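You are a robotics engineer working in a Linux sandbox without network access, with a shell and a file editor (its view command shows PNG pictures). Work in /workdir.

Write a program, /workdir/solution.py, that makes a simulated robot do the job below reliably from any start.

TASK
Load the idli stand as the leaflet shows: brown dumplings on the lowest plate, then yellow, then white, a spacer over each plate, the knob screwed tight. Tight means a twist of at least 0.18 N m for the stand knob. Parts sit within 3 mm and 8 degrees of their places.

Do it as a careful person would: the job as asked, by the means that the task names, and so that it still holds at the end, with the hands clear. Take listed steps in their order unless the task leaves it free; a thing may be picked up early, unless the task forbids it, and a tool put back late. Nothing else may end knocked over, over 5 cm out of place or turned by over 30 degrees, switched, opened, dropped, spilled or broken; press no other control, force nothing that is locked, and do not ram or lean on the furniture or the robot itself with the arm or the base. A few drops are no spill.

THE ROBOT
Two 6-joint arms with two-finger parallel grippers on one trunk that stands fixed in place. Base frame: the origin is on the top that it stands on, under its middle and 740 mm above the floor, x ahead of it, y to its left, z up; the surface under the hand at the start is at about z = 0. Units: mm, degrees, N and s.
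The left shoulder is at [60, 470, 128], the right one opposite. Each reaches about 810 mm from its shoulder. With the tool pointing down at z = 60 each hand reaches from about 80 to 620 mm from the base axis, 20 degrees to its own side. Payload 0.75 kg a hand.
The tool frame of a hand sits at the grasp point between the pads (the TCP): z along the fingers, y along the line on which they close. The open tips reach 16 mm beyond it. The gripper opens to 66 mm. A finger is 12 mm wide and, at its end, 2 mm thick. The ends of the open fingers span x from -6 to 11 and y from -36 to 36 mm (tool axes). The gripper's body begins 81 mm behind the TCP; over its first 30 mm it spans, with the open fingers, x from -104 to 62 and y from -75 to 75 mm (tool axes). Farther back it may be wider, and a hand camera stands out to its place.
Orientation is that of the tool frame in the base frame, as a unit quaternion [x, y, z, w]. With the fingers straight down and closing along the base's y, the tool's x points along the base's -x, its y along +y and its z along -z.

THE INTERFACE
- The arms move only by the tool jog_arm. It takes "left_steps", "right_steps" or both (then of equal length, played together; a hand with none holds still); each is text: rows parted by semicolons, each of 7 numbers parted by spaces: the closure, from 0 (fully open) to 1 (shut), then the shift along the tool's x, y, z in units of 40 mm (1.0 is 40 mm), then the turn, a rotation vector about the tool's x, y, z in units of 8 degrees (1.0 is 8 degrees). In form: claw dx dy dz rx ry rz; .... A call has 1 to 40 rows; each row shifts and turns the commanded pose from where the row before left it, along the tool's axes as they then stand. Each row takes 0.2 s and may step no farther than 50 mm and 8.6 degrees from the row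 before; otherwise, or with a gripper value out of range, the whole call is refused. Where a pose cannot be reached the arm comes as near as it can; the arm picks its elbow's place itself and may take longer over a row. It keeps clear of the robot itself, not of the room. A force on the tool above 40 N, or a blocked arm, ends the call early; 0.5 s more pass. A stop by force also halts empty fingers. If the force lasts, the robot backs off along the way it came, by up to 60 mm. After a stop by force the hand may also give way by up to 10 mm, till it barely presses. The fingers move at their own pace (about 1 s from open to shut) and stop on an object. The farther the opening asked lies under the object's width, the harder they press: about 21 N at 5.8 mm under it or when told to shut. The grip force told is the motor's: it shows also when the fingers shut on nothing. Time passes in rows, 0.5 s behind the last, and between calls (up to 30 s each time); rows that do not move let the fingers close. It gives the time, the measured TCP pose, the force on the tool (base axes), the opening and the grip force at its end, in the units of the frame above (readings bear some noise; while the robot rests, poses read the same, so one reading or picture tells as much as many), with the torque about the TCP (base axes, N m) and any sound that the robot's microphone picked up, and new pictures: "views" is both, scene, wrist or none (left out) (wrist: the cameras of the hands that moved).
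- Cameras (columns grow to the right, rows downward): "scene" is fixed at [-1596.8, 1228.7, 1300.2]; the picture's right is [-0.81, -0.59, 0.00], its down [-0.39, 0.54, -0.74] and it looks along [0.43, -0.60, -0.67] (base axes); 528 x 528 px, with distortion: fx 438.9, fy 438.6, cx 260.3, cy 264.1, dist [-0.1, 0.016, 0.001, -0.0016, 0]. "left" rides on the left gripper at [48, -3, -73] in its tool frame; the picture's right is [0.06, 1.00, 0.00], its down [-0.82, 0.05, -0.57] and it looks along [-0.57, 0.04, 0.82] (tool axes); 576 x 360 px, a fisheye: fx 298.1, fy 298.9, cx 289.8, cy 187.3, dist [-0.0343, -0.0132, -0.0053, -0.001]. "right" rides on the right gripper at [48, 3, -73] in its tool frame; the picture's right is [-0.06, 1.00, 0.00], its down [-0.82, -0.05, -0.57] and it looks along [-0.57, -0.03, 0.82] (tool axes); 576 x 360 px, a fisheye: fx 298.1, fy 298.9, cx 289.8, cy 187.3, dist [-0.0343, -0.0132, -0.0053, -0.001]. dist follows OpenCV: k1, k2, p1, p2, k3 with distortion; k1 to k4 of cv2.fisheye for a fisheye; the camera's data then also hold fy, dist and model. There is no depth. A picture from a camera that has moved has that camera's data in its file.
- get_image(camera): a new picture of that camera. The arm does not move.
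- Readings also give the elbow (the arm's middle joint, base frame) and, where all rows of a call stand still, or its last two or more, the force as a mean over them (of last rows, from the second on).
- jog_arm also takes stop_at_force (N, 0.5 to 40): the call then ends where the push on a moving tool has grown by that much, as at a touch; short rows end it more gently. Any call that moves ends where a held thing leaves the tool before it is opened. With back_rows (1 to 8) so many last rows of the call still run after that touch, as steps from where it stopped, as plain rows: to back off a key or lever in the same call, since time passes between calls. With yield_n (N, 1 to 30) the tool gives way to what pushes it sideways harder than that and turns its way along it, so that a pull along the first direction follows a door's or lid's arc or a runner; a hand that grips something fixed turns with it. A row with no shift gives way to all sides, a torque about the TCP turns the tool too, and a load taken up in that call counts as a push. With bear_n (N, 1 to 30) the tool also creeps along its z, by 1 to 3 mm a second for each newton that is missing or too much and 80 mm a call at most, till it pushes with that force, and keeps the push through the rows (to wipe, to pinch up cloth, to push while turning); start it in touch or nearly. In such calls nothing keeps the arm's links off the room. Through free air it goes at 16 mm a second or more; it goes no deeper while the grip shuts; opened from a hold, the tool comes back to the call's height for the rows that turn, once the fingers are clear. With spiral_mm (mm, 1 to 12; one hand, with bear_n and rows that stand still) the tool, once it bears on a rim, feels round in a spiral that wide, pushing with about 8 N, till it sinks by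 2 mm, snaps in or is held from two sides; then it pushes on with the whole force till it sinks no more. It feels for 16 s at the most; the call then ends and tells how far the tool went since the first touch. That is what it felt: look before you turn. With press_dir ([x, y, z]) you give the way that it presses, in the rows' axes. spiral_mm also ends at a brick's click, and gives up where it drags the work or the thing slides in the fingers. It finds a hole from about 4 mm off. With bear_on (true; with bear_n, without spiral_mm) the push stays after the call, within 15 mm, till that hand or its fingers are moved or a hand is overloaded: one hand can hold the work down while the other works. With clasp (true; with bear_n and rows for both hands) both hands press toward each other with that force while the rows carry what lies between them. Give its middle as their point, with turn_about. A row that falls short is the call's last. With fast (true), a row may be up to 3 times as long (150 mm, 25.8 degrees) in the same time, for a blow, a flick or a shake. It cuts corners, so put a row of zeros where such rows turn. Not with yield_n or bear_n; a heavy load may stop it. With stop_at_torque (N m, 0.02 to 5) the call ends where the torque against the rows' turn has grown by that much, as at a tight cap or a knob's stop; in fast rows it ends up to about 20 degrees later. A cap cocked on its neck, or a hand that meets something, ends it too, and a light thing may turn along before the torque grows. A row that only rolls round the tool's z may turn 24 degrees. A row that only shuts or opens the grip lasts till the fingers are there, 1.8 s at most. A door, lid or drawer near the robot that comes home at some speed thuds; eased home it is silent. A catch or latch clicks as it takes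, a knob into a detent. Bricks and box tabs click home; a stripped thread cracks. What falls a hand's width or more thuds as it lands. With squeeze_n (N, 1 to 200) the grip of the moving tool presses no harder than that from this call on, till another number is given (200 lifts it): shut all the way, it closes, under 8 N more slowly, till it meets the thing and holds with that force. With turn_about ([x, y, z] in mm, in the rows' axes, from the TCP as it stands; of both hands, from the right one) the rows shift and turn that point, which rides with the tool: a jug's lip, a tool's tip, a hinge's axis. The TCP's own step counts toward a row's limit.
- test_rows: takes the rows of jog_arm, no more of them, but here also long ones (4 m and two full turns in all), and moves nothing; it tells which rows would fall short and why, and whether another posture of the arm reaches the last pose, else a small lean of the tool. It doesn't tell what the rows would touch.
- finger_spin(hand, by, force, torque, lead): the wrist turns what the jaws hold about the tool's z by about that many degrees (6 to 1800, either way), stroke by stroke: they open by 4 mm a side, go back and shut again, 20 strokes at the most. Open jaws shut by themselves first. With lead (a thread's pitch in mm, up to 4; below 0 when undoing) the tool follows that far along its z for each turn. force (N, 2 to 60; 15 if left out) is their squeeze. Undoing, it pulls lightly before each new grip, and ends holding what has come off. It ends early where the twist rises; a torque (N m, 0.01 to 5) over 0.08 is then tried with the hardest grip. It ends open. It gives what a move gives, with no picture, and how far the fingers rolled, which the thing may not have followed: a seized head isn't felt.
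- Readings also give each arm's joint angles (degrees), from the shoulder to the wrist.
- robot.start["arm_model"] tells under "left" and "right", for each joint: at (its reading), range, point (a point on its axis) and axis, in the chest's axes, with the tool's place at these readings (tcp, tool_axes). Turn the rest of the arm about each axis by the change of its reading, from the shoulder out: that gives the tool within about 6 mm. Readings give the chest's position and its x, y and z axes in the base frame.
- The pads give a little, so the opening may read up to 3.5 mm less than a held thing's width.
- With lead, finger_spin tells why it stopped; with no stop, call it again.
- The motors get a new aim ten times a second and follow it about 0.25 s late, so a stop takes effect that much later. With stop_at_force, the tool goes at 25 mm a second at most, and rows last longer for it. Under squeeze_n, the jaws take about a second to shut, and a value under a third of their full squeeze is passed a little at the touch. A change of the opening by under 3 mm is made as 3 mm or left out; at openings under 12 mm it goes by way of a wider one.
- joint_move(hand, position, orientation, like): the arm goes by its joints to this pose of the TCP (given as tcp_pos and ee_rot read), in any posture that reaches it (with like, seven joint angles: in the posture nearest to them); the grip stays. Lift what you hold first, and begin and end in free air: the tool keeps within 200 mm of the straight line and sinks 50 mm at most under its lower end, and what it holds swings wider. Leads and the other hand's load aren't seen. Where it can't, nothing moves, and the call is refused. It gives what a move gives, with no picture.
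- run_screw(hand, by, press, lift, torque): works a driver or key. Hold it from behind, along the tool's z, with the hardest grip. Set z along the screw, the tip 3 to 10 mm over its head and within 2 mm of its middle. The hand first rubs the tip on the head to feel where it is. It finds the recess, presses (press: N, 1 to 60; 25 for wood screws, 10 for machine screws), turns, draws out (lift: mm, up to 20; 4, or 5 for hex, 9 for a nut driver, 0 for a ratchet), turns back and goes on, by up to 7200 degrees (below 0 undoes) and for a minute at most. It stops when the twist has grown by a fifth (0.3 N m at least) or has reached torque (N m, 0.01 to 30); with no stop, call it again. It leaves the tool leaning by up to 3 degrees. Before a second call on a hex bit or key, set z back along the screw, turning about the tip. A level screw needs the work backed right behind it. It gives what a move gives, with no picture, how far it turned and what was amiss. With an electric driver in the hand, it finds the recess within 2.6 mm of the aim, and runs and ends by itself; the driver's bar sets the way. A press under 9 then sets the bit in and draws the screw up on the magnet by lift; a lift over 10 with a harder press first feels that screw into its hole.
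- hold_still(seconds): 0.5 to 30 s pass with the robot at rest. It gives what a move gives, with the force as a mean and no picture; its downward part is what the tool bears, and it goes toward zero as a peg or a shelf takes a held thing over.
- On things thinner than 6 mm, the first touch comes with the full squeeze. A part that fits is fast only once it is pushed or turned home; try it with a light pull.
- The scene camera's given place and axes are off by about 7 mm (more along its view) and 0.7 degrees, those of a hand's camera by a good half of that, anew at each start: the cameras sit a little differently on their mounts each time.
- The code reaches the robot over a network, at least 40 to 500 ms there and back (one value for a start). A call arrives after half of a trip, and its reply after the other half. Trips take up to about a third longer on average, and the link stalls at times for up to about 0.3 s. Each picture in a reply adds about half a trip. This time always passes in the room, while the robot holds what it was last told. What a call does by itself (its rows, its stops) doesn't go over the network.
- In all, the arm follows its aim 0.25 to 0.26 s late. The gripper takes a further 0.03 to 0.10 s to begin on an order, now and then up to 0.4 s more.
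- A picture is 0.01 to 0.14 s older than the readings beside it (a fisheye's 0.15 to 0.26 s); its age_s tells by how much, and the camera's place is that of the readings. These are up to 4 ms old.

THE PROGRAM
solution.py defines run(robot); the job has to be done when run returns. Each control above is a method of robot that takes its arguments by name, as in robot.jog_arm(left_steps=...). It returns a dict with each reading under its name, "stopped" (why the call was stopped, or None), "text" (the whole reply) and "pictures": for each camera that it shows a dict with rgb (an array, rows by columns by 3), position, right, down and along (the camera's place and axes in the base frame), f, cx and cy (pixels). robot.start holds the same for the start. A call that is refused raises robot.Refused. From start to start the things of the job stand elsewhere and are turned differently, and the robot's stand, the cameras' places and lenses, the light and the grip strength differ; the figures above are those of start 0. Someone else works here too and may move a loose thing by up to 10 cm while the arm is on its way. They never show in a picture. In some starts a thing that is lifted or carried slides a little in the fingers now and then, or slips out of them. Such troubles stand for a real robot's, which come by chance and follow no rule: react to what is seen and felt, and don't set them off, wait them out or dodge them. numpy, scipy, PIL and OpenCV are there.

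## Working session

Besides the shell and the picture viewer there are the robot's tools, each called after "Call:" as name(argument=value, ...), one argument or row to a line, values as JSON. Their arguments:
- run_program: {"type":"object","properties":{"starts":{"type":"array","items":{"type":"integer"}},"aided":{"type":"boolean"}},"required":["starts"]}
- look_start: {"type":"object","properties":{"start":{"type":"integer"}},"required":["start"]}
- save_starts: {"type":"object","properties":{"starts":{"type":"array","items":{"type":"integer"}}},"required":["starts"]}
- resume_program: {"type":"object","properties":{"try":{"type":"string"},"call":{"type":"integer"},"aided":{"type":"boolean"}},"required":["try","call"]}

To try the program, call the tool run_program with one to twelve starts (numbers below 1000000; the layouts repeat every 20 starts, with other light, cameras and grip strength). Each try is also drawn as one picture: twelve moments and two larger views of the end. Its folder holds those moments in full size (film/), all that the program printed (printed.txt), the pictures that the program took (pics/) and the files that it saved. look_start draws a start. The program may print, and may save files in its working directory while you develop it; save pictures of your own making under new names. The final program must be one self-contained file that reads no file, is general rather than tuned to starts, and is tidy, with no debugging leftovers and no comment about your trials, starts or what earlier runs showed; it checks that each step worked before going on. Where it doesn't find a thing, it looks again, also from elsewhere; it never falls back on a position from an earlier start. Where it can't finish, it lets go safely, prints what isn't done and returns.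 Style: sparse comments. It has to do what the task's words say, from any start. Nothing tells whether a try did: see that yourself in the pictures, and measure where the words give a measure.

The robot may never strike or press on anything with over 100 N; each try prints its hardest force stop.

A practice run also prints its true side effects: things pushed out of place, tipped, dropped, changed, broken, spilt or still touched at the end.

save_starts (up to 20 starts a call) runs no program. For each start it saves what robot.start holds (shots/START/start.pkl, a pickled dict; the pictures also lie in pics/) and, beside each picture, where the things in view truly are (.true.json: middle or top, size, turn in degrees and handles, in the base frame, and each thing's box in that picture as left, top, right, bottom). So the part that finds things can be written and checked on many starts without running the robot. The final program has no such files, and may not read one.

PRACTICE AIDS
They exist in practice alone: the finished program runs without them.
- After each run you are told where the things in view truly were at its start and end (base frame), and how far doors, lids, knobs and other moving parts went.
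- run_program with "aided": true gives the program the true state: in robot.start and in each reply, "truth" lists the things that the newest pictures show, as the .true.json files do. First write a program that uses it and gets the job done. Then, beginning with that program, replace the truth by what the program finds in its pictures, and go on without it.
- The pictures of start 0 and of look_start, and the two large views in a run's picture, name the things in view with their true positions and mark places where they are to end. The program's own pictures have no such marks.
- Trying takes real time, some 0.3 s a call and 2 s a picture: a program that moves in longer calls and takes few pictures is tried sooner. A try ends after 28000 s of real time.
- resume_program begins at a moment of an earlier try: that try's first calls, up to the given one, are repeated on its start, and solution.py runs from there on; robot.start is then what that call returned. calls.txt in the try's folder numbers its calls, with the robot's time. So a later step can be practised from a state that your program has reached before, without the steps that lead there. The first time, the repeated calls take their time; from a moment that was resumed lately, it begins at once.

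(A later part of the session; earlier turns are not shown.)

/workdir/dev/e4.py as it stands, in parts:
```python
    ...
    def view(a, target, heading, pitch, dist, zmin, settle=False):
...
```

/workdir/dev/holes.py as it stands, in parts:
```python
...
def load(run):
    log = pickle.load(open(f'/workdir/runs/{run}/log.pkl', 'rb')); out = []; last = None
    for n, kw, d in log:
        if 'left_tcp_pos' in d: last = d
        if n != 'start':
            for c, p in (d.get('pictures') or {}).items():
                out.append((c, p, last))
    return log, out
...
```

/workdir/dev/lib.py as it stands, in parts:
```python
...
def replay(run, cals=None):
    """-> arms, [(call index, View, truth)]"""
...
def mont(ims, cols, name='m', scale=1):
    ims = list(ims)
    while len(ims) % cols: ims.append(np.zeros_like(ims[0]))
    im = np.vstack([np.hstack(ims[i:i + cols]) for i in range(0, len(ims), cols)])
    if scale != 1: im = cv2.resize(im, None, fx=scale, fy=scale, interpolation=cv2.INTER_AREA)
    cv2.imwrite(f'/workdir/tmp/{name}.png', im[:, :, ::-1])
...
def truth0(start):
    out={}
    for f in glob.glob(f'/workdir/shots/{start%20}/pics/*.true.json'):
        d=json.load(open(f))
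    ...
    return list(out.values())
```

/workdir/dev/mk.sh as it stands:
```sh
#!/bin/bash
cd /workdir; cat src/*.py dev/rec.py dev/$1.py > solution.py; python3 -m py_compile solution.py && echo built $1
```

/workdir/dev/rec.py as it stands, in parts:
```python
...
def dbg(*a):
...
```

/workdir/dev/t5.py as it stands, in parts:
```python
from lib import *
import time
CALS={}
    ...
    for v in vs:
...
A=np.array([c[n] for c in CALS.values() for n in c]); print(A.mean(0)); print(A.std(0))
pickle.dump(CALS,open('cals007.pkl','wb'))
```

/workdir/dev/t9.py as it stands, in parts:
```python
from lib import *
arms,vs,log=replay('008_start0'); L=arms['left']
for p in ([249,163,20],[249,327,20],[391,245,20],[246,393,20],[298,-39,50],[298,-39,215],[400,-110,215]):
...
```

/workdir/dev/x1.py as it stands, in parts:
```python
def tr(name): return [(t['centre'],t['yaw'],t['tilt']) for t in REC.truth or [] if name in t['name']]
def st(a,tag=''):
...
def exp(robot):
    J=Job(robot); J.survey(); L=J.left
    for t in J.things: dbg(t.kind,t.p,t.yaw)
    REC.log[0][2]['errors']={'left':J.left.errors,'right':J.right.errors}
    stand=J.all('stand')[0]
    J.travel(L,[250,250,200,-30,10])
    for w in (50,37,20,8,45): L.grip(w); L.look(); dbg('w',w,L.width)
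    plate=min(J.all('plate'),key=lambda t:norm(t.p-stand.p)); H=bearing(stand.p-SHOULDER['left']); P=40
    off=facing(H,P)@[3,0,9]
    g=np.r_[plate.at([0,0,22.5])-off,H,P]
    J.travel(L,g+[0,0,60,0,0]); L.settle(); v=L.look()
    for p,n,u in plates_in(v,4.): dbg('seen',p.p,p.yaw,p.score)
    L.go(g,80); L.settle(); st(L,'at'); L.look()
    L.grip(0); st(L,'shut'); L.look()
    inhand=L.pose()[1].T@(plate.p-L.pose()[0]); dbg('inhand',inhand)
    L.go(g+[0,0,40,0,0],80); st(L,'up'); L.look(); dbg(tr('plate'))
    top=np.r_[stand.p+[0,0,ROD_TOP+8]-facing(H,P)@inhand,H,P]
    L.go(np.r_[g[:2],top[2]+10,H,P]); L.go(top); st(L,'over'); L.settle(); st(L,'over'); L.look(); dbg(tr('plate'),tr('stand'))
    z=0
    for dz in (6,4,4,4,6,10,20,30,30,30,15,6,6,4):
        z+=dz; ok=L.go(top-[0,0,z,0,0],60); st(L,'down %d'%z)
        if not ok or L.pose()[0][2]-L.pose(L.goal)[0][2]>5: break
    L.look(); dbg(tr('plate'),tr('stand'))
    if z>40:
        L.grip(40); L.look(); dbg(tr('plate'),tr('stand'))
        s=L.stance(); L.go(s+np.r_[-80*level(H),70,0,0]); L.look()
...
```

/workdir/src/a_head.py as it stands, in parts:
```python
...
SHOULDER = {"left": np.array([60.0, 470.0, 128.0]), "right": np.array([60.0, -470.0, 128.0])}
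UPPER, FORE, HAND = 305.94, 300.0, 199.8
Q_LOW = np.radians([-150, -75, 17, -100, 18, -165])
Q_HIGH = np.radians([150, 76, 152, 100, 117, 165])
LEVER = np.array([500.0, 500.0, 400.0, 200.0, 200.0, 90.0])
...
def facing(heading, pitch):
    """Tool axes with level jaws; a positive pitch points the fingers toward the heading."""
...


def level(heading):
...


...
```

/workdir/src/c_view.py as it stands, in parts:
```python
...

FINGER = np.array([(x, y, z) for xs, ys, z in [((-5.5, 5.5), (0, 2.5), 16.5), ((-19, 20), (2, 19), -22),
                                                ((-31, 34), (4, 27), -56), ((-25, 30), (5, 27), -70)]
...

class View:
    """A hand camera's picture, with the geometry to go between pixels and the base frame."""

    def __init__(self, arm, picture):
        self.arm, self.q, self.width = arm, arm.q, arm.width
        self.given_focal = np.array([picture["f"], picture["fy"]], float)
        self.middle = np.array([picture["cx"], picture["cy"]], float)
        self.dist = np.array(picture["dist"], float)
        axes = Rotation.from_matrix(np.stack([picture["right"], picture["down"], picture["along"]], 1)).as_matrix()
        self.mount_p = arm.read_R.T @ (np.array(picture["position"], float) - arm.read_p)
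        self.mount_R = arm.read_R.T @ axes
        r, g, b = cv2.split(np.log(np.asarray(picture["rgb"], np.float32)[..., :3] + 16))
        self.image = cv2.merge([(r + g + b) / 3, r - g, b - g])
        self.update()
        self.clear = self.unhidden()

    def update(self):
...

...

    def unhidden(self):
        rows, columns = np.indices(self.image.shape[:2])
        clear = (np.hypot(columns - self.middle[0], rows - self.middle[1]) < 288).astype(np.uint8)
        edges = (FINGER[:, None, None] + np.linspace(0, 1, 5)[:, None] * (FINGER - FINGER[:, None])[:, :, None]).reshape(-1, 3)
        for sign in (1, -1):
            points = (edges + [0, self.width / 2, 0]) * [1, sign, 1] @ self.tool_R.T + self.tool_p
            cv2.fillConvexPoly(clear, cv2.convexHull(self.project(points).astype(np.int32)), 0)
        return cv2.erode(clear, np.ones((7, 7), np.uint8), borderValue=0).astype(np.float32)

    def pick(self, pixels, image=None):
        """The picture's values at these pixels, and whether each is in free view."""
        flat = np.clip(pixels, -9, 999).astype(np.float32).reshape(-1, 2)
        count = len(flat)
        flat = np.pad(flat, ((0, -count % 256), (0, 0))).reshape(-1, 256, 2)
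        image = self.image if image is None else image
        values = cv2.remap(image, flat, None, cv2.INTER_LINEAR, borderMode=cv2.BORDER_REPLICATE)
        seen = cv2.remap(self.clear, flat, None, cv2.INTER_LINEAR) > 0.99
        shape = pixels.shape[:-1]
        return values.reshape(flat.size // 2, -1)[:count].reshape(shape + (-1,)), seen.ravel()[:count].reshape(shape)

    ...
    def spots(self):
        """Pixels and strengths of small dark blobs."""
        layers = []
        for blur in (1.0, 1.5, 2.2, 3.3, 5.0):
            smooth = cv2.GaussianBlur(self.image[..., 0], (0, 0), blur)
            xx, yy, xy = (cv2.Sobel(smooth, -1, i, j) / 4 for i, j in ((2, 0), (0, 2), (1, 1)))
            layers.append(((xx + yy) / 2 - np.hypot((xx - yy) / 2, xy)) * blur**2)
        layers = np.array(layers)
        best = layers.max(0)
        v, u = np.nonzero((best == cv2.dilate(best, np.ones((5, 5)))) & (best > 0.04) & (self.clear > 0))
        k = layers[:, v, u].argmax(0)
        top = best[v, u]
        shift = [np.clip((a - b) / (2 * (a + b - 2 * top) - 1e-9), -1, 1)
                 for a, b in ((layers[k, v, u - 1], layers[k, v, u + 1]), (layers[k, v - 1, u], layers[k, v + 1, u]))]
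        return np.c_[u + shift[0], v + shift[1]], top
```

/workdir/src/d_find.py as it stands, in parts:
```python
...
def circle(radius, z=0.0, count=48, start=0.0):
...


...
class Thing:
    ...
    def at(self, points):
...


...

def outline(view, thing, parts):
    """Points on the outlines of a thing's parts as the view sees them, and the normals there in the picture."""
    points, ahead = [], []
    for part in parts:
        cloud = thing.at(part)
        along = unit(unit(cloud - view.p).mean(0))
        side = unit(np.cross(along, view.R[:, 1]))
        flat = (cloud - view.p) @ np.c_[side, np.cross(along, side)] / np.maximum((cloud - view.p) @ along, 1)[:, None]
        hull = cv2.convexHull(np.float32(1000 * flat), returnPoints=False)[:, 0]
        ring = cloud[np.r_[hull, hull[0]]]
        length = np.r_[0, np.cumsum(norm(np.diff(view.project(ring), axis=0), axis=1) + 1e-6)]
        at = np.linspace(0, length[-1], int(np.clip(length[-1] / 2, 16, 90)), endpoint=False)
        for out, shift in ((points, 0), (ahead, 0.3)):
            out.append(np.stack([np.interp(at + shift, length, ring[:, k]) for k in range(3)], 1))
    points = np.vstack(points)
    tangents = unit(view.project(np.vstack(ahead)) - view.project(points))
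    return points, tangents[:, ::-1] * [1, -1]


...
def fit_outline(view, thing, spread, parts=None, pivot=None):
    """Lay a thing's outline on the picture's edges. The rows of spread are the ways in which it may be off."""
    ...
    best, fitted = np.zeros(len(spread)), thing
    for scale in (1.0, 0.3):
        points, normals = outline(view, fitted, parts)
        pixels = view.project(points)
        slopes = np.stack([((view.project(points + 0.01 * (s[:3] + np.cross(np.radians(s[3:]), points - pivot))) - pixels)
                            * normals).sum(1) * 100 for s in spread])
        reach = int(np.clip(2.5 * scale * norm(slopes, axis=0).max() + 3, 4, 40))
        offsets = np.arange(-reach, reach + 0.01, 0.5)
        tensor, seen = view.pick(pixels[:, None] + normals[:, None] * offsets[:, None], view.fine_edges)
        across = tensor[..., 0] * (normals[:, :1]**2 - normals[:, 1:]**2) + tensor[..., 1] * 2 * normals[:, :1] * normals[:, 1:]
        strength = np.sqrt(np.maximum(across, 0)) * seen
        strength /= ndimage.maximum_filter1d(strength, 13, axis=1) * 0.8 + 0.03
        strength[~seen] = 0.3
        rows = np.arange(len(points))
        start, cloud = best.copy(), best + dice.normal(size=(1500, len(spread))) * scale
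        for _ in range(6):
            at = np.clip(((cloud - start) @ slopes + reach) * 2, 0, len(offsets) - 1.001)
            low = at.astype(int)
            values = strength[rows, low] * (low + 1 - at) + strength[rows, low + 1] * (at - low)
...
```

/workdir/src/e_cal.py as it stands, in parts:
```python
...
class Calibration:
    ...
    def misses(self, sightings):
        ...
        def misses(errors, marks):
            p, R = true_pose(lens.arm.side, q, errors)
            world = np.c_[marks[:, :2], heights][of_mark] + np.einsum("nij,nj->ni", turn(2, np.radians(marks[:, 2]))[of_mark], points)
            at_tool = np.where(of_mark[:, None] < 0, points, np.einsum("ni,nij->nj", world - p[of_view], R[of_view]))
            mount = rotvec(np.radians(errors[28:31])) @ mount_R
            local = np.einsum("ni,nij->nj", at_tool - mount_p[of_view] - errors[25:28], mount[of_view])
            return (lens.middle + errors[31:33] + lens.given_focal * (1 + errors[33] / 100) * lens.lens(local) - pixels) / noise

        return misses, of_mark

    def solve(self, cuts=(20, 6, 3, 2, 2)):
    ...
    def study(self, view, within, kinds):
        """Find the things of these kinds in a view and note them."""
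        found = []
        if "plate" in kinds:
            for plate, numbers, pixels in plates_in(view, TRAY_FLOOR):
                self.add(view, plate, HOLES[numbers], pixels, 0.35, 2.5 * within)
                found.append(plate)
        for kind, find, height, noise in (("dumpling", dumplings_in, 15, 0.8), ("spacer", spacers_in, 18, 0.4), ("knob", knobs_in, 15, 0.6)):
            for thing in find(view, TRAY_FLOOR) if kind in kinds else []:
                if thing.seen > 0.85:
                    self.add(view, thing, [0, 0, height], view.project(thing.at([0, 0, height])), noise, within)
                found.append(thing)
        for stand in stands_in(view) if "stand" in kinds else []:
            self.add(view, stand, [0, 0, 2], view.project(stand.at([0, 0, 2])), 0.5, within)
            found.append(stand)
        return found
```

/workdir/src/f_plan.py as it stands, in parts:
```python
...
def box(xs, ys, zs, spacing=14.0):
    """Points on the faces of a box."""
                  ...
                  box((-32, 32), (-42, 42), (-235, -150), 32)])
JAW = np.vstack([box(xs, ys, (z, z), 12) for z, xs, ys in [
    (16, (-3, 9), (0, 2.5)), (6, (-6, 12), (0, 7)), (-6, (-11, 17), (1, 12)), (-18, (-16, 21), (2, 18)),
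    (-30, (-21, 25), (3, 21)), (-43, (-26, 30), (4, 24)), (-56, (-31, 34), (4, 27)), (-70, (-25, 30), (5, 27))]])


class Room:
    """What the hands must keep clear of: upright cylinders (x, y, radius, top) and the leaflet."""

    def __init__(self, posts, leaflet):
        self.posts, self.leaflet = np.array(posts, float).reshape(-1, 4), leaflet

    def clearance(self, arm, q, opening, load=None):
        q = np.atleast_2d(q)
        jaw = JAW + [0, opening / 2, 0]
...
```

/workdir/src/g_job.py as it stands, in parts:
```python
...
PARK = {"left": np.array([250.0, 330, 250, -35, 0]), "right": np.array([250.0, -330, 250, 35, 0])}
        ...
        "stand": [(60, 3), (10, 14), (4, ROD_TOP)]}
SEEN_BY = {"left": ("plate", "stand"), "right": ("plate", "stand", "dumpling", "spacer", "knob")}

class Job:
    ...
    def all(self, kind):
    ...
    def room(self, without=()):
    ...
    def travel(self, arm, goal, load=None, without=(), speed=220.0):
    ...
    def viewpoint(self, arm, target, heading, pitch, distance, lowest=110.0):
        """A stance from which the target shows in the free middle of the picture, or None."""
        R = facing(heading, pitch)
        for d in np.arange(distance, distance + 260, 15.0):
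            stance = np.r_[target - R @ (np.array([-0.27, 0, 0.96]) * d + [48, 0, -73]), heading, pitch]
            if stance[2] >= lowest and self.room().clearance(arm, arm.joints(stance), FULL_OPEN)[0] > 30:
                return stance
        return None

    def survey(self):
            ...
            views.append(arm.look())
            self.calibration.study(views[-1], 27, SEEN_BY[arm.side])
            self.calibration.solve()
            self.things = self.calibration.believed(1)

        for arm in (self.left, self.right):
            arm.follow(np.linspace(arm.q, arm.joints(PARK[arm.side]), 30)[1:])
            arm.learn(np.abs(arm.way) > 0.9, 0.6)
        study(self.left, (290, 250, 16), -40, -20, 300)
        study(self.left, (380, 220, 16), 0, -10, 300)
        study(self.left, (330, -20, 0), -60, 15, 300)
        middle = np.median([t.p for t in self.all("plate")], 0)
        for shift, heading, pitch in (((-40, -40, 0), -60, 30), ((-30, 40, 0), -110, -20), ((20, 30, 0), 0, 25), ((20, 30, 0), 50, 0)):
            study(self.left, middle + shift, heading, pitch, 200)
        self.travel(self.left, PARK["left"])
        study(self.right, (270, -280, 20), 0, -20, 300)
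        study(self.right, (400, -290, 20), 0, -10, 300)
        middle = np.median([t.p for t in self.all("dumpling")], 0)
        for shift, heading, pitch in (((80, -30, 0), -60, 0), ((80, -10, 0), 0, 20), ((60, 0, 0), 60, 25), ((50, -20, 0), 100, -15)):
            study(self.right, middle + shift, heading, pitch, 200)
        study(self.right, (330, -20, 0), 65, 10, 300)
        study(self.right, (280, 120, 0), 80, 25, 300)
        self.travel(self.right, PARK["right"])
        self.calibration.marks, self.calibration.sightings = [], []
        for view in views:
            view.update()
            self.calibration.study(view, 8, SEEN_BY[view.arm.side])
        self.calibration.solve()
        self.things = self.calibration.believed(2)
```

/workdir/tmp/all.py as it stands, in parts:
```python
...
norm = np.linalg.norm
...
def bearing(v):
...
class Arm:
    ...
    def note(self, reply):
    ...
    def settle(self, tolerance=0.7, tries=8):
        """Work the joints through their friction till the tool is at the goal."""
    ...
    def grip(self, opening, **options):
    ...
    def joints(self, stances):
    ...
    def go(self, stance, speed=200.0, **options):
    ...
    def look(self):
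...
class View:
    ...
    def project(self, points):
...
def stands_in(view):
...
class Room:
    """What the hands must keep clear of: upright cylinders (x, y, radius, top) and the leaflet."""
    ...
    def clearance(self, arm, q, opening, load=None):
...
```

View /workdir/tmp/m.png

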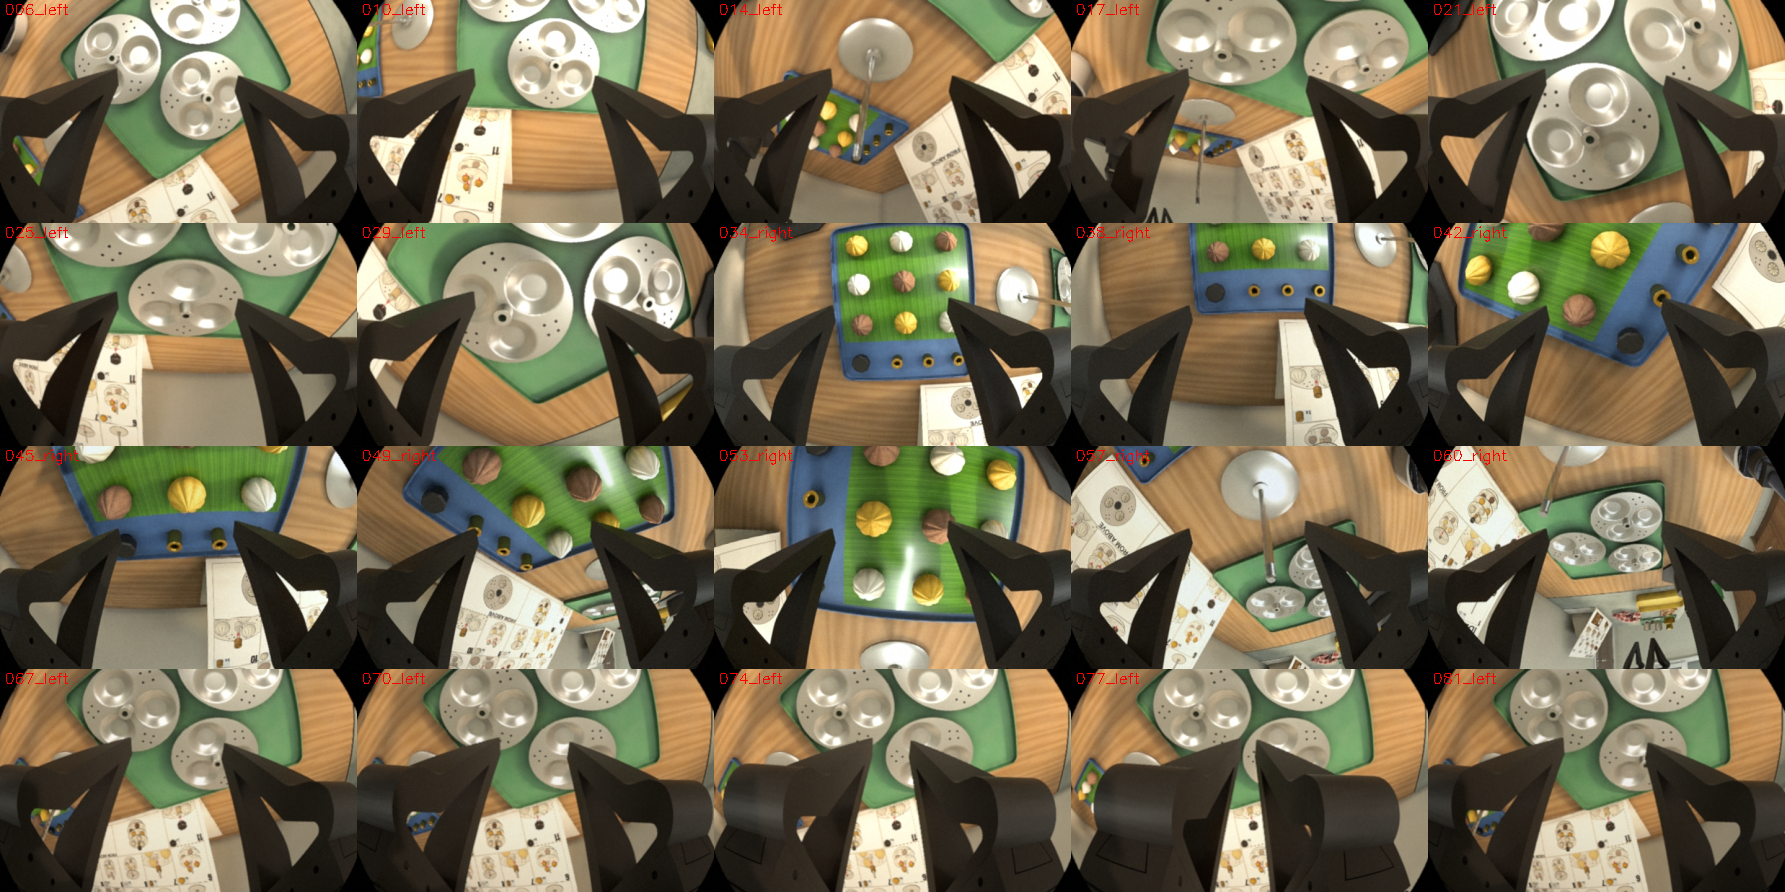

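```bash
cd /workdir && cat > dev/t10.py <<'EOF'
from lib import *
log=pickle.load(open('/workdir/runs/008_start0/log.pkl','rb'))
arms,vs,log=replay('008_start0',log[0][2]['errors'])
a=vs[0]; a.rgb=np.max([v.rgb for v in vs[:7]],0); b=vs[7]; b.rgb=np.max([v.rgb for v in vs[7:15]],0)
use=[a,b]+vs[15:]
CALS=pickle.load(open('cals007.pkl','rb'))
for n in ('007_start3','007_start5','007_start13'):
    ws=replay(n,CALS[n])[1]; ws[0].rgb=np.max([v.rgb for v in ws[:8]],0); use.append(ws[0])
def pieces(x):
    A=np.array([(x[0],x[1],16),(x[0],x[2],16),(x[3],x[1],16),(x[3],x[2],16),(x[4],x[5],x[6]),(x[4],x[7],x[6]),(x[8],x[9],-56),(x[8],27,-56)])
    B=np.array([(x[4],x[5],x[6]),(x[4],x[7],x[6]),(x[10],x[11],x[12]),(x[10],x[13],x[12]),(x[14],x[13],x[15]),(x[14],x[11],x[15]),(x[8],x[9],-56),(x[8],27,-56),(x[16],x[17],-75),(x[16],x[13],-75)])
    return [A,B]
def mask(v,x,S=2):
    m=np.zeros((360*S,576*S),np.uint8)
    for sg in (1,-1):
        for P in pieces(x):
            t=Thing('f',v.tool_p,v.tool_R); pts,_=outline(v,t,[(P+[0,v.width/2,0])*[1,sg,1]],240)
            cv2.fillPoly(m,[np.int32(((v.project(pts)+.5)*S-.5)*8)],255,cv2.LINE_8,3)
    return cv2.resize(m,(576,360),interpolation=cv2.INTER_AREA)/255.
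rows,cols=np.indices((360,576)); reg=(np.hypot(cols-288,rows-187)<255)&(rows>80)
for v in use:
    d=(v.rgb.max(2)<75).astype(np.uint8); n,lab=cv2.connectedComponents(cv2.morphologyEx(d,cv2.MORPH_OPEN,np.ones((3,3))))
    d=np.isin(lab,[lab[220,130],lab[220,450]]); v.dark=ndimage.binary_fill_holes(d|~(np.hypot(cols-288,rows-187)<260))
W=reg*(1+4*(np.hypot(cols-288,rows-140)<130))
def loss(x): return sum((np.abs(mask(v,x)-v.dark)*W).sum() for v in use)/1e4
x=np.array([8,0,2,-2,20,2,-22,17,-25,4,28,6,-45,27,30,-60,-20,5.]); f=loss(x); step=np.r_[[.5]*4,[3.]*14]
for it in range(14):
    for k in range(len(x)):
        for s in (1,-1):
            y=x.copy(); y[k]+=s*step[k]; g=loss(y)
            if g<f: x,f=y,g; step[k]*=1.6; break
        else: step[k]*=0.5
print(f,x); print([p.round(1).tolist() for p in pieces(x)])
ims=[]
for v in use[:6]:
    m=(mask(v,x)>.5).astype(np.uint8); im=v.rgb.copy(); im[(m-cv2.erode(m,np.ones((3,3))))>0]=(255,0,0); ims.append(im)
mont(ims,3)
EOF
python3 - <<'EOF'
s=open('/workdir/src/d_find.py').read()
s=s.replace('def outline(view, thing, parts):','def outline(view, thing, parts, most=90):').replace('16, 90)), endpoint','16, most)), endpoint')
open('/workdir/src/d_find.py','w').write(s)
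EOF
cd dev; time python3 t10.py
```

```text
79.32544549019607 [  7.81   0.48   1.47  -2.47  16.41   5.36 -28.07  23.38 -27.     7.6   26.13   6.97 -45.61  30.07  21.2  -58.67  -6.43   2.91]
[[[7.8, 0.5, 16.0], [7.8, 1.5, 16.0], [-2.5, 0.5, 16.0], [-2.5, 1.5, 16.0], [16.4, 5.4, -28.1], [16.4, 23.4, -28.1], [-27.0, 7.6, -56.0], [-27.0, 27.0, -56.0]], [[16.4, 5.4, -28.1], [16.4, 23.4, -28.1], [26.1, 7.0, -45.6], [26.1, 30.1, -45.6], [21.2, 30.1, -58.7], [21.2, 7.0, -58.7], [-27.0, 7.6, -56.0], [-27.0, 27.0, -56.0], [-6.4, 2.9, -75.0], [-6.4, 30.1, -75.0]]]
real	0m7.596s
user	0m7.695s
sys	0m0.974s
```

View /workdir/tmp/m.png

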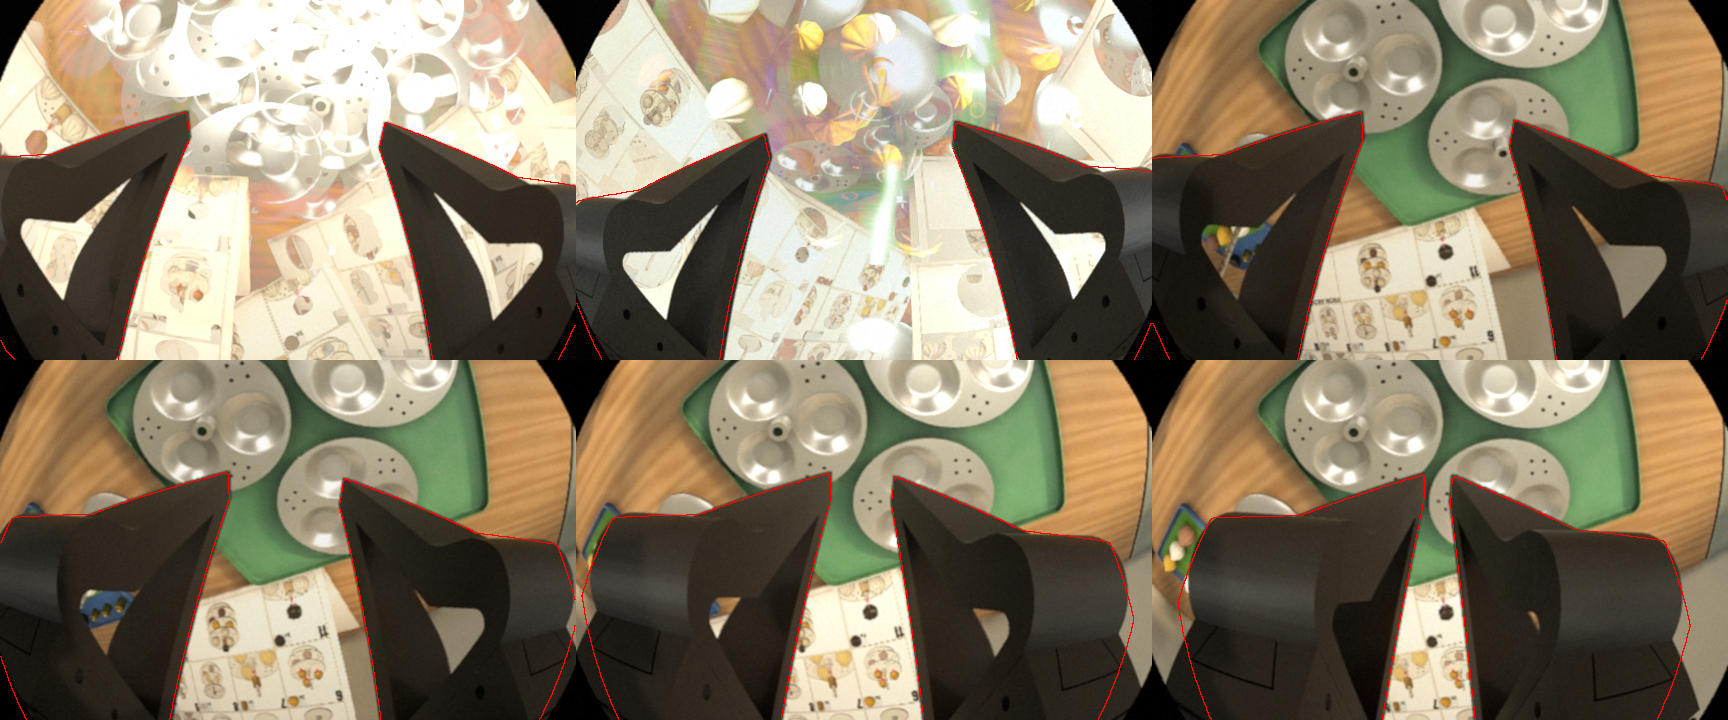

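```bash
cd /workdir && python3 - <<'EOF'
s=open('src/c_view.py').read()
i=s.index('FINGER ='); j=s.index('class View')
s=s[:i]+'''def slab(*corners):
    return np.array([(x, y, z) for x, ys, z in corners for y in ys], float)


FINGERTIP = slab((7.8, (0.4, 1.6), 16), (-2.5, (0.4, 1.6), 16), (12.1, (2.9, 12.5), -6), (-10, (2.6, 9.4), -6))
FINGER = [slab((7.8, (0.4, 1.6), 16), (-2.5, (0.4, 1.6), 16), (16.4, (5.4, 23.4), -28), (-27, (7.6, 27), -56)),
          slab((16.4, (5.4, 23.4), -28), (26.1, (7, 30), -45.6), (21.2, (7, 36), -58.7), (-27, (7.6, 27), -56), (-6, (4, 40), -75))]


'''+s[j:]
s=s.replace('''        self.update()
        self.clear = self.unhidden()
''','''        self.update()
''')
s=s.replace('''(1 + errors[33] / 100)

''','''(1 + errors[33] / 100)
        self.__dict__.pop("clear", None)

''',1)
i=s.index('    def unhidden('); j=s.index('    def pick(')
s=s[:i]+'''    def both_fingers(self, pieces):
        return [(piece + [0, self.width / 2, 0]) * [1, sign, 1] for piece in pieces for sign in (1, -1)]

    @cached_property
    def clear(self):
        """Where the picture is free of the fingers."""
        clear = np.zeros(self.image.shape[:2], np.uint8)
        cv2.circle(clear, tuple(int(v) for v in self.middle), 286, 1, -1)
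        for piece in self.both_fingers(FINGER):
            points = outline(self, Thing("finger", self.tool_p, self.tool_R), [piece], 240)[0]
            cv2.fillPoly(clear, [np.int32(self.project(points).round())], 0)
        return cv2.erode(clear, np.ones((7, 7), np.uint8), borderValue=0).astype(np.float32)

'''+s[j:]
s=s.replace('''        v, u = np.nonzero((best == cv2.dilate(best, np.ones((5, 5)))) & (best > 0.04) & (self.clear > 0))''','''        v, u = np.nonzero((best == cv2.dilate(best, np.ones((5, 5)))) & (best > 0.04) & (self.clear > 0))''')
open('src/c_view.py','w').write(s)
s=open('src/d_find.py').read()
s=s.replace('''view.fine_edges)
''','''view.fine_edges)
        seen |= thing.kind == "finger"
''')
open('src/d_find.py','w').write(s)
s=open('src/e_cal.py').read()
s=s.replace('''        found = []
        if "plate" in kinds:''','''        found = []
        if "finger" in kinds:
            tips = fit_outline(view, Thing("finger", view.tool_p, view.tool_R), np.c_[view.R.T * [[4], [4], [3]], np.zeros((3, 3))],
                               view.both_fingers([FINGERTIP]))
            points = np.array([(3, sign * (view.width / 2 + 3), 10) for sign in (1, -1)])
            self.tips = tips
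            if tips.score > 0.6:
                self.sightings.append((view, None, points, view.project(tips.at(points)), 1.0))
        if "plate" in kinds:''')
open('src/e_cal.py','w').write(s)
s=open('src/g_job.py').read()
s=s.replace('"left": ("plate", "stand"), "right": ("plate",','"left": ("finger", "plate", "stand"), "right": ("finger", "plate",')
open('src/g_job.py','w').write(s)
s=open('src/a_head.py').read()
s=s.replace('[-150, -75, 17, -100, 18, -165]','[-150, -68, 17, -160, 16, -168]').replace('[150, 76, 152, 100, 117, 165]','[150, 76, 152, 160, 117, 168]')
open('src/a_head.py','w').write(s)
EOF
cat > dev/t11.py <<'EOF'
from lib import *
arms,vs,log=replay('008_start0'); A=arms['right']
H,P=np.meshgrid(np.arange(-100,220,10.),np.arange(-30,46,5.)); H=H.ravel(); P=P.ravel()
for D in (450,490,530,570,600):
  S=np.r_[SHOULDER['right'][:2],0]+D*level(60)
  for lev in range(3):
    foot=12+50*lev; room=Room([(*S[:2],4,184),(*S[:2],10,foot+28),(*S[:2],76,foot+5)],600); out=[]
    for w in (240,180,300,120,0,60):
        c=S+44*level(w)+[0,0,foot+15]; p=c-facing(H,P)@[3,0,9]
        g=np.minimum(room.clearance(A,A.joints(np.c_[p,H,P])+0,46),room.clearance(A,A.joints(np.c_[p+[0,0,45],H,P]),46))
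        r=Room([(*S[:2],4,184)],600); g2=np.minimum(r.clearance(A,A.joints(np.c_[p+[0,0,0],H,P]),46),r.clearance(A,A.joints(np.c_[p+[0,0,45],H,P]),46))
        k=(np.minimum(g2,14)-0.1*np.abs(P)-0.01*np.abs(H-60)).argmax(); out.append('%3d:%4d/%3d %3d'%(w,H[k],P[k],g2[k]))
    print(D,lev,' | '.join(out))
EOF
cd dev; python3 t11.py; python3 t5.py
```

```text
450 0 240: -70/-20  16 | 180: 130/-20  16 | 300: -10/-20  16 | 120:  70/-20  16 |   0:  50/-20  16 |  60:  10/-20  16
450 1 240:  60/ 15  15 | 180:  30/ 15  14 | 300:  90/ 15  14 | 120:  70/-20  16 |   0:  50/-20  16 |  60:  10/-20  16
450 2 240:  60/  0  24 | 180:  10/  0  17 | 300: 110/  0  17 | 120: 110/  0  15 |   0:  10/  0  15 |  60:  60/  0  15
490 0 240: -70/-20  16 | 180: 130/-20  16 | 300: -10/-20  16 | 120: 110/-25  16 |   0:  10/-25  16 |  60: 100/-15  12
490 1 240:  60/ 15  15 | 180:  30/ 15  14 | 300:  90/ 15  14 | 120: -30/ 15  14 |   0: 150/ 15  14 |  60: 210/ 10  12
490 2 240:  60/  0  24 | 180:  10/  0  17 | 300: 110/  0  17 | 120: 110/  0  14 |   0:  10/  0  15 |  60:  60/  0  14
530 0 240: -70/-20  16 | 180: 130/-20  16 | 300: -10/-20  16 | 120: 170/-20  16 |   0: -50/-20  16 |  60:  30/  0   4
530 1 240:  60/ 15  15 | 180:  30/ 15  14 | 300:  90/ 15  14 | 120: -30/ 15  14 |   0: 150/ 15  14 |  60:  60/ 10   2
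530 2 240:  60/  0  24 | 180:  10/  0  17 | 300: 110/  0  17 | 120: -60/ -5  23 |   0: 180/ -5  23 |  60:  50/ 20  14
570 0 240: -70/-20  16 | 180: 140/-25  15 | 300: -20/-25  15 | 120: 170/-20  16 |   0: -50/-20  16 |  60:  60/ 15   2
570 1 240:  60/ 15  15 | 180:  30/ 15  14 | 300:  90/ 15  14 | 120:   0/ 30  13 |   0: 120/ 30  13 |  60:  60/ 15   2
570 2 240:  60/  0  24 | 180:  10/  5  20 | 300: 110/  5  20 | 120: 110/ 20  14 |   0:  10/ 20  14 |  60:  50/ 20  14
600 0 240: -70/-20  16 | 180: 160/-25  14 | 300: -40/-25  14 | 120:   0/ 30  13 |   0: 120/ 30  13 |  60:  60/ 20   3
600 1 240:  60/ 15  15 | 180:  30/ 15  14 | 300:  90/ 15  14 | 120:   0/ 40  14 |   0: 120/ 40  14 |  60:  60/ 25   2
600 2 240:  60/  5  27 | 180:  40/ 15  14 | 300:  80/ 15  14 | 120: -70/-30  13 |   0: 190/-30  13 |  60:  60/ 30  14
007_start1 4.0s 19 miss dum 0.39 fin 1.01 kno 0.63 pla 0.44 spa 0.60 sta 1.57 [ 3.95 -5.25  0.09 -0.2  -0.01 -0.06  1.16 -0.4  -0.03] [-8.11 -5.23  3.1 ]
007_start13 4.0s 17 miss dum 0.30 fin 0.99 kno 0.87 pla 0.48 spa 0.30 sta 1.28 [ 3.85  2.28 -6.17 -0.04  0.56 -0.03  1.2   0.3   0.07] [ 5.41 -0.27 -7.96]
007_start15 4.1s 20 miss dum 0.32 fin 0.91 kno 0.53 pla 0.31 spa 0.10 sta 0.67 [-1.28  3.02  1.89 -0.19 -0.46 -0.06  0.68  0.11  0.1 ] [ 1.21 -0.83  0.29]
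007_start18 3.9s 16 miss dum 0.50 fin 0.85 kno 1.81 pla 0.41 spa 0.71 sta 0.93 [-0.51 -0.7  -2.   -0.3  -0.49 -0.06  0.61  1.12 -0.12] [-0.92 -6.45 -1.17]
007_start3 4.1s 18 miss dum 0.37 fin 0.85 kno 0.47 pla 0.32 spa 0.36 sta 1.51 [ 0.67 -2.05  4.24 -0.37 -0.01 -0.08  0.82  0.14  0.01] [ 0.24 -3.27 -1.09]
007_start5 3.9s 17 miss dum 0.31 fin 0.96 kno 0.76 pla 0.34 spa 0.20 sta 1.08 [-1.4   4.41  4.7  -0.21 -0.22 -0.03  0.47  0.2   0.05] [ 0.43 -1.17 -3.12]
007_start7 3.9s 17 miss dum 0.32 fin 0.95 kno 0.75 pla 0.51 spa 0.56 sta 1.17 [ 2.48  3.17 -2.69 -0.21 -0.6  -0.02  0.13  0.48  0.12] [-1.19 -3.14  4.24]
007_start8 4.0s 18 miss dum 0.44 fin 1.04 kno 0.36 pla 0.45 spa 0.39 sta 0.95 [-0.57  0.43  2.6  -0.05 -0.17  0.04  0.2  -0.66  0.21] [-0.01  3.01 -4.26]
[0.15 0.15 0.31 0.14 0.25 0.05 0.07 0.11 0.1  0.09 0.05 0.1  0.08 0.08 0.05 0.07 0.05 0.14 3.27 2.58 0.57 0.41 0.61 0.11 0.35 0.18 0.19 0.24 0.12 0.1  0.14 0.68 0.57
 0.11]
[0.2  0.24 0.34 0.21 0.25 0.05 0.14 0.21 0.2  0.13 0.05 0.19 0.11 0.17 0.05 0.13 0.05 0.23 3.27 2.58 1.32 0.81 0.86 0.25 0.39 0.25 0.26 0.29 0.17 0.19 0.14 0.92 0.96
 0.14]
[ 0.   -0.07  0.04 -0.09 -0.06  0.   -0.01 -0.04  0.06  0.04 -0.01 -0.36 -0.04  0.29 -0.   -0.03  0.   -0.26 -0.    0.   -0.73 -0.25 -0.02  0.26  0.06  0.27 -0.75 -0.46
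 -0.19 -0.12 -0.02  0.18  0.18  0.06]
[0.22 0.3  0.39 0.13 0.15 0.   0.09 0.41 0.17 0.09 0.01 1.59 0.11 1.05 0.   0.08 0.   2.32 0.58 1.29 1.35 0.58 0.43 0.16 0.18 2.95 3.24 3.69 0.19 0.26 0.03 0.64 0.44
 0.08]
```

```bash
cd /workdir/dev && cat > t12.py <<'EOF'
from lib import *
for s in range(20):
    T=truth0(s); st=[t for t in T if 'stand' in t['name'] and 'knob' not in t['name']][0]['centre']; pl=np.array([t['centre'] for t in T if 'plate' in t['name']]); du=np.array([t['centre'] for t in T if 'dump' in t['name']])
    print(s,st[:2],'R %d L %d'%(norm(np.array(st[:2])-[60,-470]),norm(np.array(st[:2])-[60,470])),'plate x',pl[:,0].min(),pl[:,0].max(),'y',pl[:,1].min(),pl[:,1].max(),'dump',du[:,0].min(),du[:,0].max(),du[:,1].min(),du[:,1].max())
arms,vs,log=replay('008_start0'); A=arms['right']
H,P=np.meshgrid(np.arange(-100,220,10.),np.arange(-30,46,5.)); H=H.ravel(); P=P.ravel()
for D in (490,530,570,600):
  S=np.r_[SHOULDER['right'][:2],0]+D*level(60)
  for lev in range(2):
    foot=12+50*lev; out=[]
    for w in (75,90,105):
        c=S+44*level(w)+[0,0,foot+15]; p=c-facing(H,P)@[3,0,9]
        r=Room([(*S[:2],4,184)],600); g2=np.minimum(r.clearance(A,A.joints(np.c_[p+[0,0,0],H,P]),46),r.clearance(A,A.joints(np.c_[p+[0,0,45],H,P]),46))
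        k=(np.minimum(g2,14)-0.1*np.abs(P)-0.01*np.abs(H-60)).argmax(); out.append('%3d:%4d/%3d %3d'%(w,H[k],P[k],g2[k]))
    print(D,lev,' | '.join(out))
EOF
python3 t12.py
```

```text
0 [298.0, -39.0] R 492 L 561 plate x 249.0 391.0 y 163.0 327.0 dump 210.0 350.0 -348.0 -196.0
1 [352.0, -76.0] R 490 L 619 plate x 299.0 441.0 y 113.0 277.0 dump 268.0 406.0 -400.0 -250.0
2 [354.0, 32.0] R 581 L 527 plate x 299.0 441.0 y 213.0 377.0 dump 268.0 406.0 -300.0 -150.0
3 [400.0, -3.0] R 577 L 582 plate x 299.0 442.0 y 184.0 348.0 dump 268.0 406.0 -300.0 -150.0
4 [318.0, -15.0] R 523 L 549 plate x 249.0 391.0 y 213.0 377.0 dump 212.0 354.0 -309.0 -154.0
5 [327.0, -14.0] R 528 L 552 plate x 299.0 441.0 y 213.0 377.0 dump 260.0 403.0 -317.0 -161.0
6 [309.0, 34.0] R 562 L 502 plate x 248.0 391.0 y 201.0 365.0 dump 218.0 356.0 -300.0 -150.0
7 [308.0, -72.0] R 468 L 596 plate x 249.0 391.0 y 113.0 277.0 dump 216.0 355.0 -400.0 -249.0
8 [327.0, -74.0] R 477 L 605 plate x 249.0 391.0 y 113.0 277.0 dump 218.0 356.0 -400.0 -250.0
9 [319.0, -24.0] R 515 L 557 plate x 249.0 391.0 y 163.0 327.0 dump 218.0 356.0 -350.0 -200.0
10 [327.0, 39.0] R 574 L 507 plate x 249.0 391.0 y 213.0 377.0 dump 214.0 355.0 -334.0 -182.0
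11 [306.0, 42.0] R 568 L 493 plate x 247.0 390.0 y 210.0 374.0 dump 218.0 356.0 -300.0 -150.0
12 [363.0, -41.0] R 525 L 594 plate x 302.0 445.0 y 177.0 341.0 dump 268.0 406.0 -350.0 -200.0
13 [313.0, 34.0] R 563 L 504 plate x 248.0 392.0 y 229.0 393.0 dump 209.0 351.0 -287.0 -134.0
14 [385.0, -24.0] R 551 L 591 plate x 299.0 441.0 y 163.0 327.0 dump 268.0 406.0 -350.0 -200.0
15 [380.0, -63.0] R 517 L 621 plate x 299.0 441.0 y 113.0 277.0 dump 268.0 406.0 -400.0 -250.0
16 [308.0, -41.0] R 495 L 568 plate x 246.0 390.0 y 170.0 334.0 dump 218.0 356.0 -350.0 -200.0
17 [340.0, -48.0] R 506 L 588 plate x 249.0 393.0 y 175.0 339.0 dump 218.0 356.0 -350.0 -200.0
18 [281.0, -51.0] R 473 L 565 plate x 246.0 390.0 y 165.0 329.0 dump 209.0 351.0 -379.0 -226.0
19 [333.0, -114.0] R 448 L 644 plate x 250.0 393.0 y 111.0 275.0 dump 211.0 353.0 -418.0 -264.0
490 0  75: 120/-15  14 |  90: 140/-20  16 | 105:  60/-15  14
490 1  75: 120/-15  14 |  90: -60/ 15  14 | 105: 150/-15  14
530 0  75: -30/ 35   7 |  90: 150/-30  13 | 105: 150/-15  14
530 1  75:  50/  5   2 |  90: -20/ 40  11 | 105: -20/ 25  14
570 0  75:  70/ 10   2 |  90: -10/ 45   7 | 105: -10/ 40  12
570 1  75:  60/ 15   0 |  90: -10/ 45   7 | 105: -10/ 40  12
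600 0  75:  50/ 25   0 |  90:  90/ 20   3 | 105:   0/ 45  10
600 1  75:  60/ 25   1 |  90:  90/ 25   2 | 105:   0/ 45  10
```

```bash
cd /workdir && python3 - <<'EOF'
s=open('src/e_cal.py').read()
s=s.replace('''            self.tips = tips
''','').replace('''        if "finger" in kinds:
''','''        if "finger" in kinds and sum(s[1] is None and s[0].arm is view.arm for s in self.sightings) < 4:
''').replace('view.project(tips.at(points)), 1.0))','view.project(tips.at(points)), 3.0))')
open('src/e_cal.py','w').write(s)
s=open('src/g_job.py').read()
s=s.replace('np.array([-0.27, 0, 0.96])','np.array([-0.36, 0, 0.93])')
i=s.index('        study(self.left, (290'); j=s.index('        self.calibration.marks, self')
s=s[:i]+'''        study(self.left, (270, 310, 16), -10, -20, 320)
        study(self.left, (340, 180, 16), -50, -15, 320)
        study(self.left, (330, -20, 0), -60, 5, 320)
        plates = sorted((t.p for t in self.all("plate")), key=lambda p: p[1]) or [np.array([320.0, 250, 4])]
        for k, offset, pitch in ((0, -15, 30), (0, -60, -20), (1, 25, 20), (2, 75, 0), (2, -40, -25)):
            p = plates[k % len(plates)]
            study(self.left, p, bearing(p - SHOULDER["left"]) + offset, pitch, 185)
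        self.travel(self.left, PARK["left"])
        study(self.right, (290, -290, 20), 0, -20, 320)
        study(self.right, (400, -270, 20), 0, -15, 300)
        middle = np.median([t.p for t in self.all("dumpling")] or [(310, -275, 4)], 0)
        for shift, heading, pitch in (((110, -30, 0), -65, -5), ((110, 20, 0), 5, 18), ((100, 0, 0), 65, 15), ((90, -20, 0), 100, -20)):
            study(self.right, middle + shift, heading, pitch, 200)
        study(self.right, (330, -20, 0), 65, 5, 310)
        study(self.right, (280, 140, 0), 80, 20, 300)
'''+s[j:]
open('src/g_job.py','w').write(s)
s=open('src/f_plan.py').read()
i=s.index('JAW ='); j=s.index('class Room')
s=s[:i]+'''JAW = np.vstack([box(xs, ys, (z, z), 12) for z, xs, ys in [
    (16, (-3, 8), (0, 2)), (6, (-6, 10), (1, 7)), (-6, (-10, 13), (2, 13)), (-18, (-14, 16), (3, 19)),
    (-30, (-18, 19), (4, 24)), (-43, (-23, 27), (5, 29)), (-56, (-28, 27), (6, 30)), (-70, (-22, 22), (5, 32))]])


'''+s[j:]
open('src/f_plan.py','w').write(s)
s=open('dev/x1.py').read()
i=s.index("    J.travel(L,[250,250,200"); j=s.index("    J.travel(L,g+")
s=s[:i]+'''    A=J.right; H=bearing(stand.p-SHOULDER['right']); off=facing(H,35)@[3,0,9]; g=np.r_[stand.p+[0,0,130]-off,H,35]
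    J.travel(A,g-np.r_[50*level(H),0,0]); A.go(g,80); A.settle(); A.look(); A.grip(0); st(A,'rod'); A.look()
    g2=g+[-100,-10,0,0,0]
    A.go(g+[0,0,10,0,0],50); A.note(robot.hold_still(seconds=1)); st(A,'lifted'); A.look(); dbg(tr('stand')); A.go(g2+[0,0,10,0,0],100); A.go(g2,40); A.settle(); A.grip(66.1); A.go(g2-np.r_[60*level(H),0,0]); dbg(tr('stand'))
    stand.p[:2]+=[-100,-10]; J.travel(A,PARK['right'])
    J.travel(L,J.viewpoint(L,stand.p,-70,5,300)); v=L.look(); s=stands_in(v)[0]; dbg('stand',s.p,s.score,tr('stand')); stand.p=s.p
    plate=min(J.all('plate'),key=lambda t:norm(t.p-stand.p)); H=-70; P=35
    off=facing(H,P)@[3,0,9]; L.grip(45)
    g=np.r_[plate.at([0,0,23])-off,H,P]
'''+s[j:]
open('dev/x1.py','w').write(s)
EOF
dev/mk.sh x1
```

```text
built x1
```

Call:
run_program(
  starts=[0],
  aided=true,
)

```text
start 0: the program ran to its end; ended at 176 s after 122 calls; force stops 0; side effects: steamer stand is still touched; picture: runs/009_start0/film.png
truly, at the start (base frame, mm): idli stand middle [298.0, -39.0, 92.0], turned -98.0 degrees; idli plate middle [249.0, 163.0, 18.0], turned -90.0 degrees; brass spacer middle [417.0, -178.0, 15.0], turned -89.0 degrees; brown dumpling middle [210.0, -198.0, 23.0], turned -89.0 degrees; brown dumpling middle [280.0, -272.0, 23.0], turned -89.0 degrees; brown dumpling middle [350.0, -346.0, 23.0], turned -89.0 degrees; idli plate middle [249.0, 327.0, 18.0], turned -90.0 degrees; brass spacer middle [418.0, -233.0, 15.0], turned -89.0 degrees; yellow dumpling middle [279.0, -197.0, 23.0], turned -89.0 degrees; yellow dumpling middle [349.0, -271.0, 23.0], turned -89.0 degrees; yellow dumpling middle [212.0, -348.0, 23.0], turned -89.0 degrees; idli plate middle [391.0, 245.0, 18.0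], turned -90.0 degrees; brass spacer middle [418.0, -288.0, 15.0], turned -89.0 degrees; white dumpling middle [348.0, -196.0, 23.0], turned -89.0 degrees; white dumpling middle [211.0, -273.0, 23.0], turned -89.0 degrees; white dumpling middle [281.0, -347.0, 23.0], turned -89.0 degrees
truly, at the end (base frame, mm): idli stand middle [198.0, -50.0, 92.0], turned -98.0 degrees; idli plate middle [198.0, -50.0, 34.0], turned -92.0 degrees; brass spacer middle [417.0, -178.0, 15.0], turned -89.0 degrees; brown dumpling middle [210.0, -198.0, 23.0], turned -89.0 degrees; brown dumpling middle [280.0, -272.0, 23.0], turned -89.0 degrees; brown dumpling middle [350.0, -346.0, 23.0], turned -89.0 degrees; idli plate middle [249.0, 327.0, 18.0], turned -90.0 degrees; brass spacer middle [418.0, -233.0, 15.0], turned -89.0 degrees; yellow dumpling middle [279.0, -197.0, 23.0], turned -89.0 degrees; yellow dumpling middle [349.0, -271.0, 23.0], turned -89.0 degrees; yellow dumpling middle [212.0, -348.0, 23.0], turned -89.0 degrees; idli plate middle [391.0, 245.0, 18.0], turned -90.0 degrees; brass spacer middle [418.0, -288.0, 15.0], turned -89.0 degrees; white dumpling middle [348.0, -196.0, 23.0], turned -89.0 degrees; white dumpling middle [211.0, -273.0, 23.0], turned -89.0 degrees; white dumpling middle [281.0, -347.0, 23.0], turned -89.0 degrees
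Traceback (most recent call last):
  File "solution.py", line 842, in dev_run
    try: fn(REC)
         ~~^^^^^
  File "solution.py", line 878, in exp
    s=L.stance(); L.go(s+np.r_[-80*level(H),70,0,0]); L.look()
                       ~^~~~~~~~~~~~~~~~~~~~~~~~~~~
ValueError: operands could not be broadcast together with shapes (5,) (6,)
```

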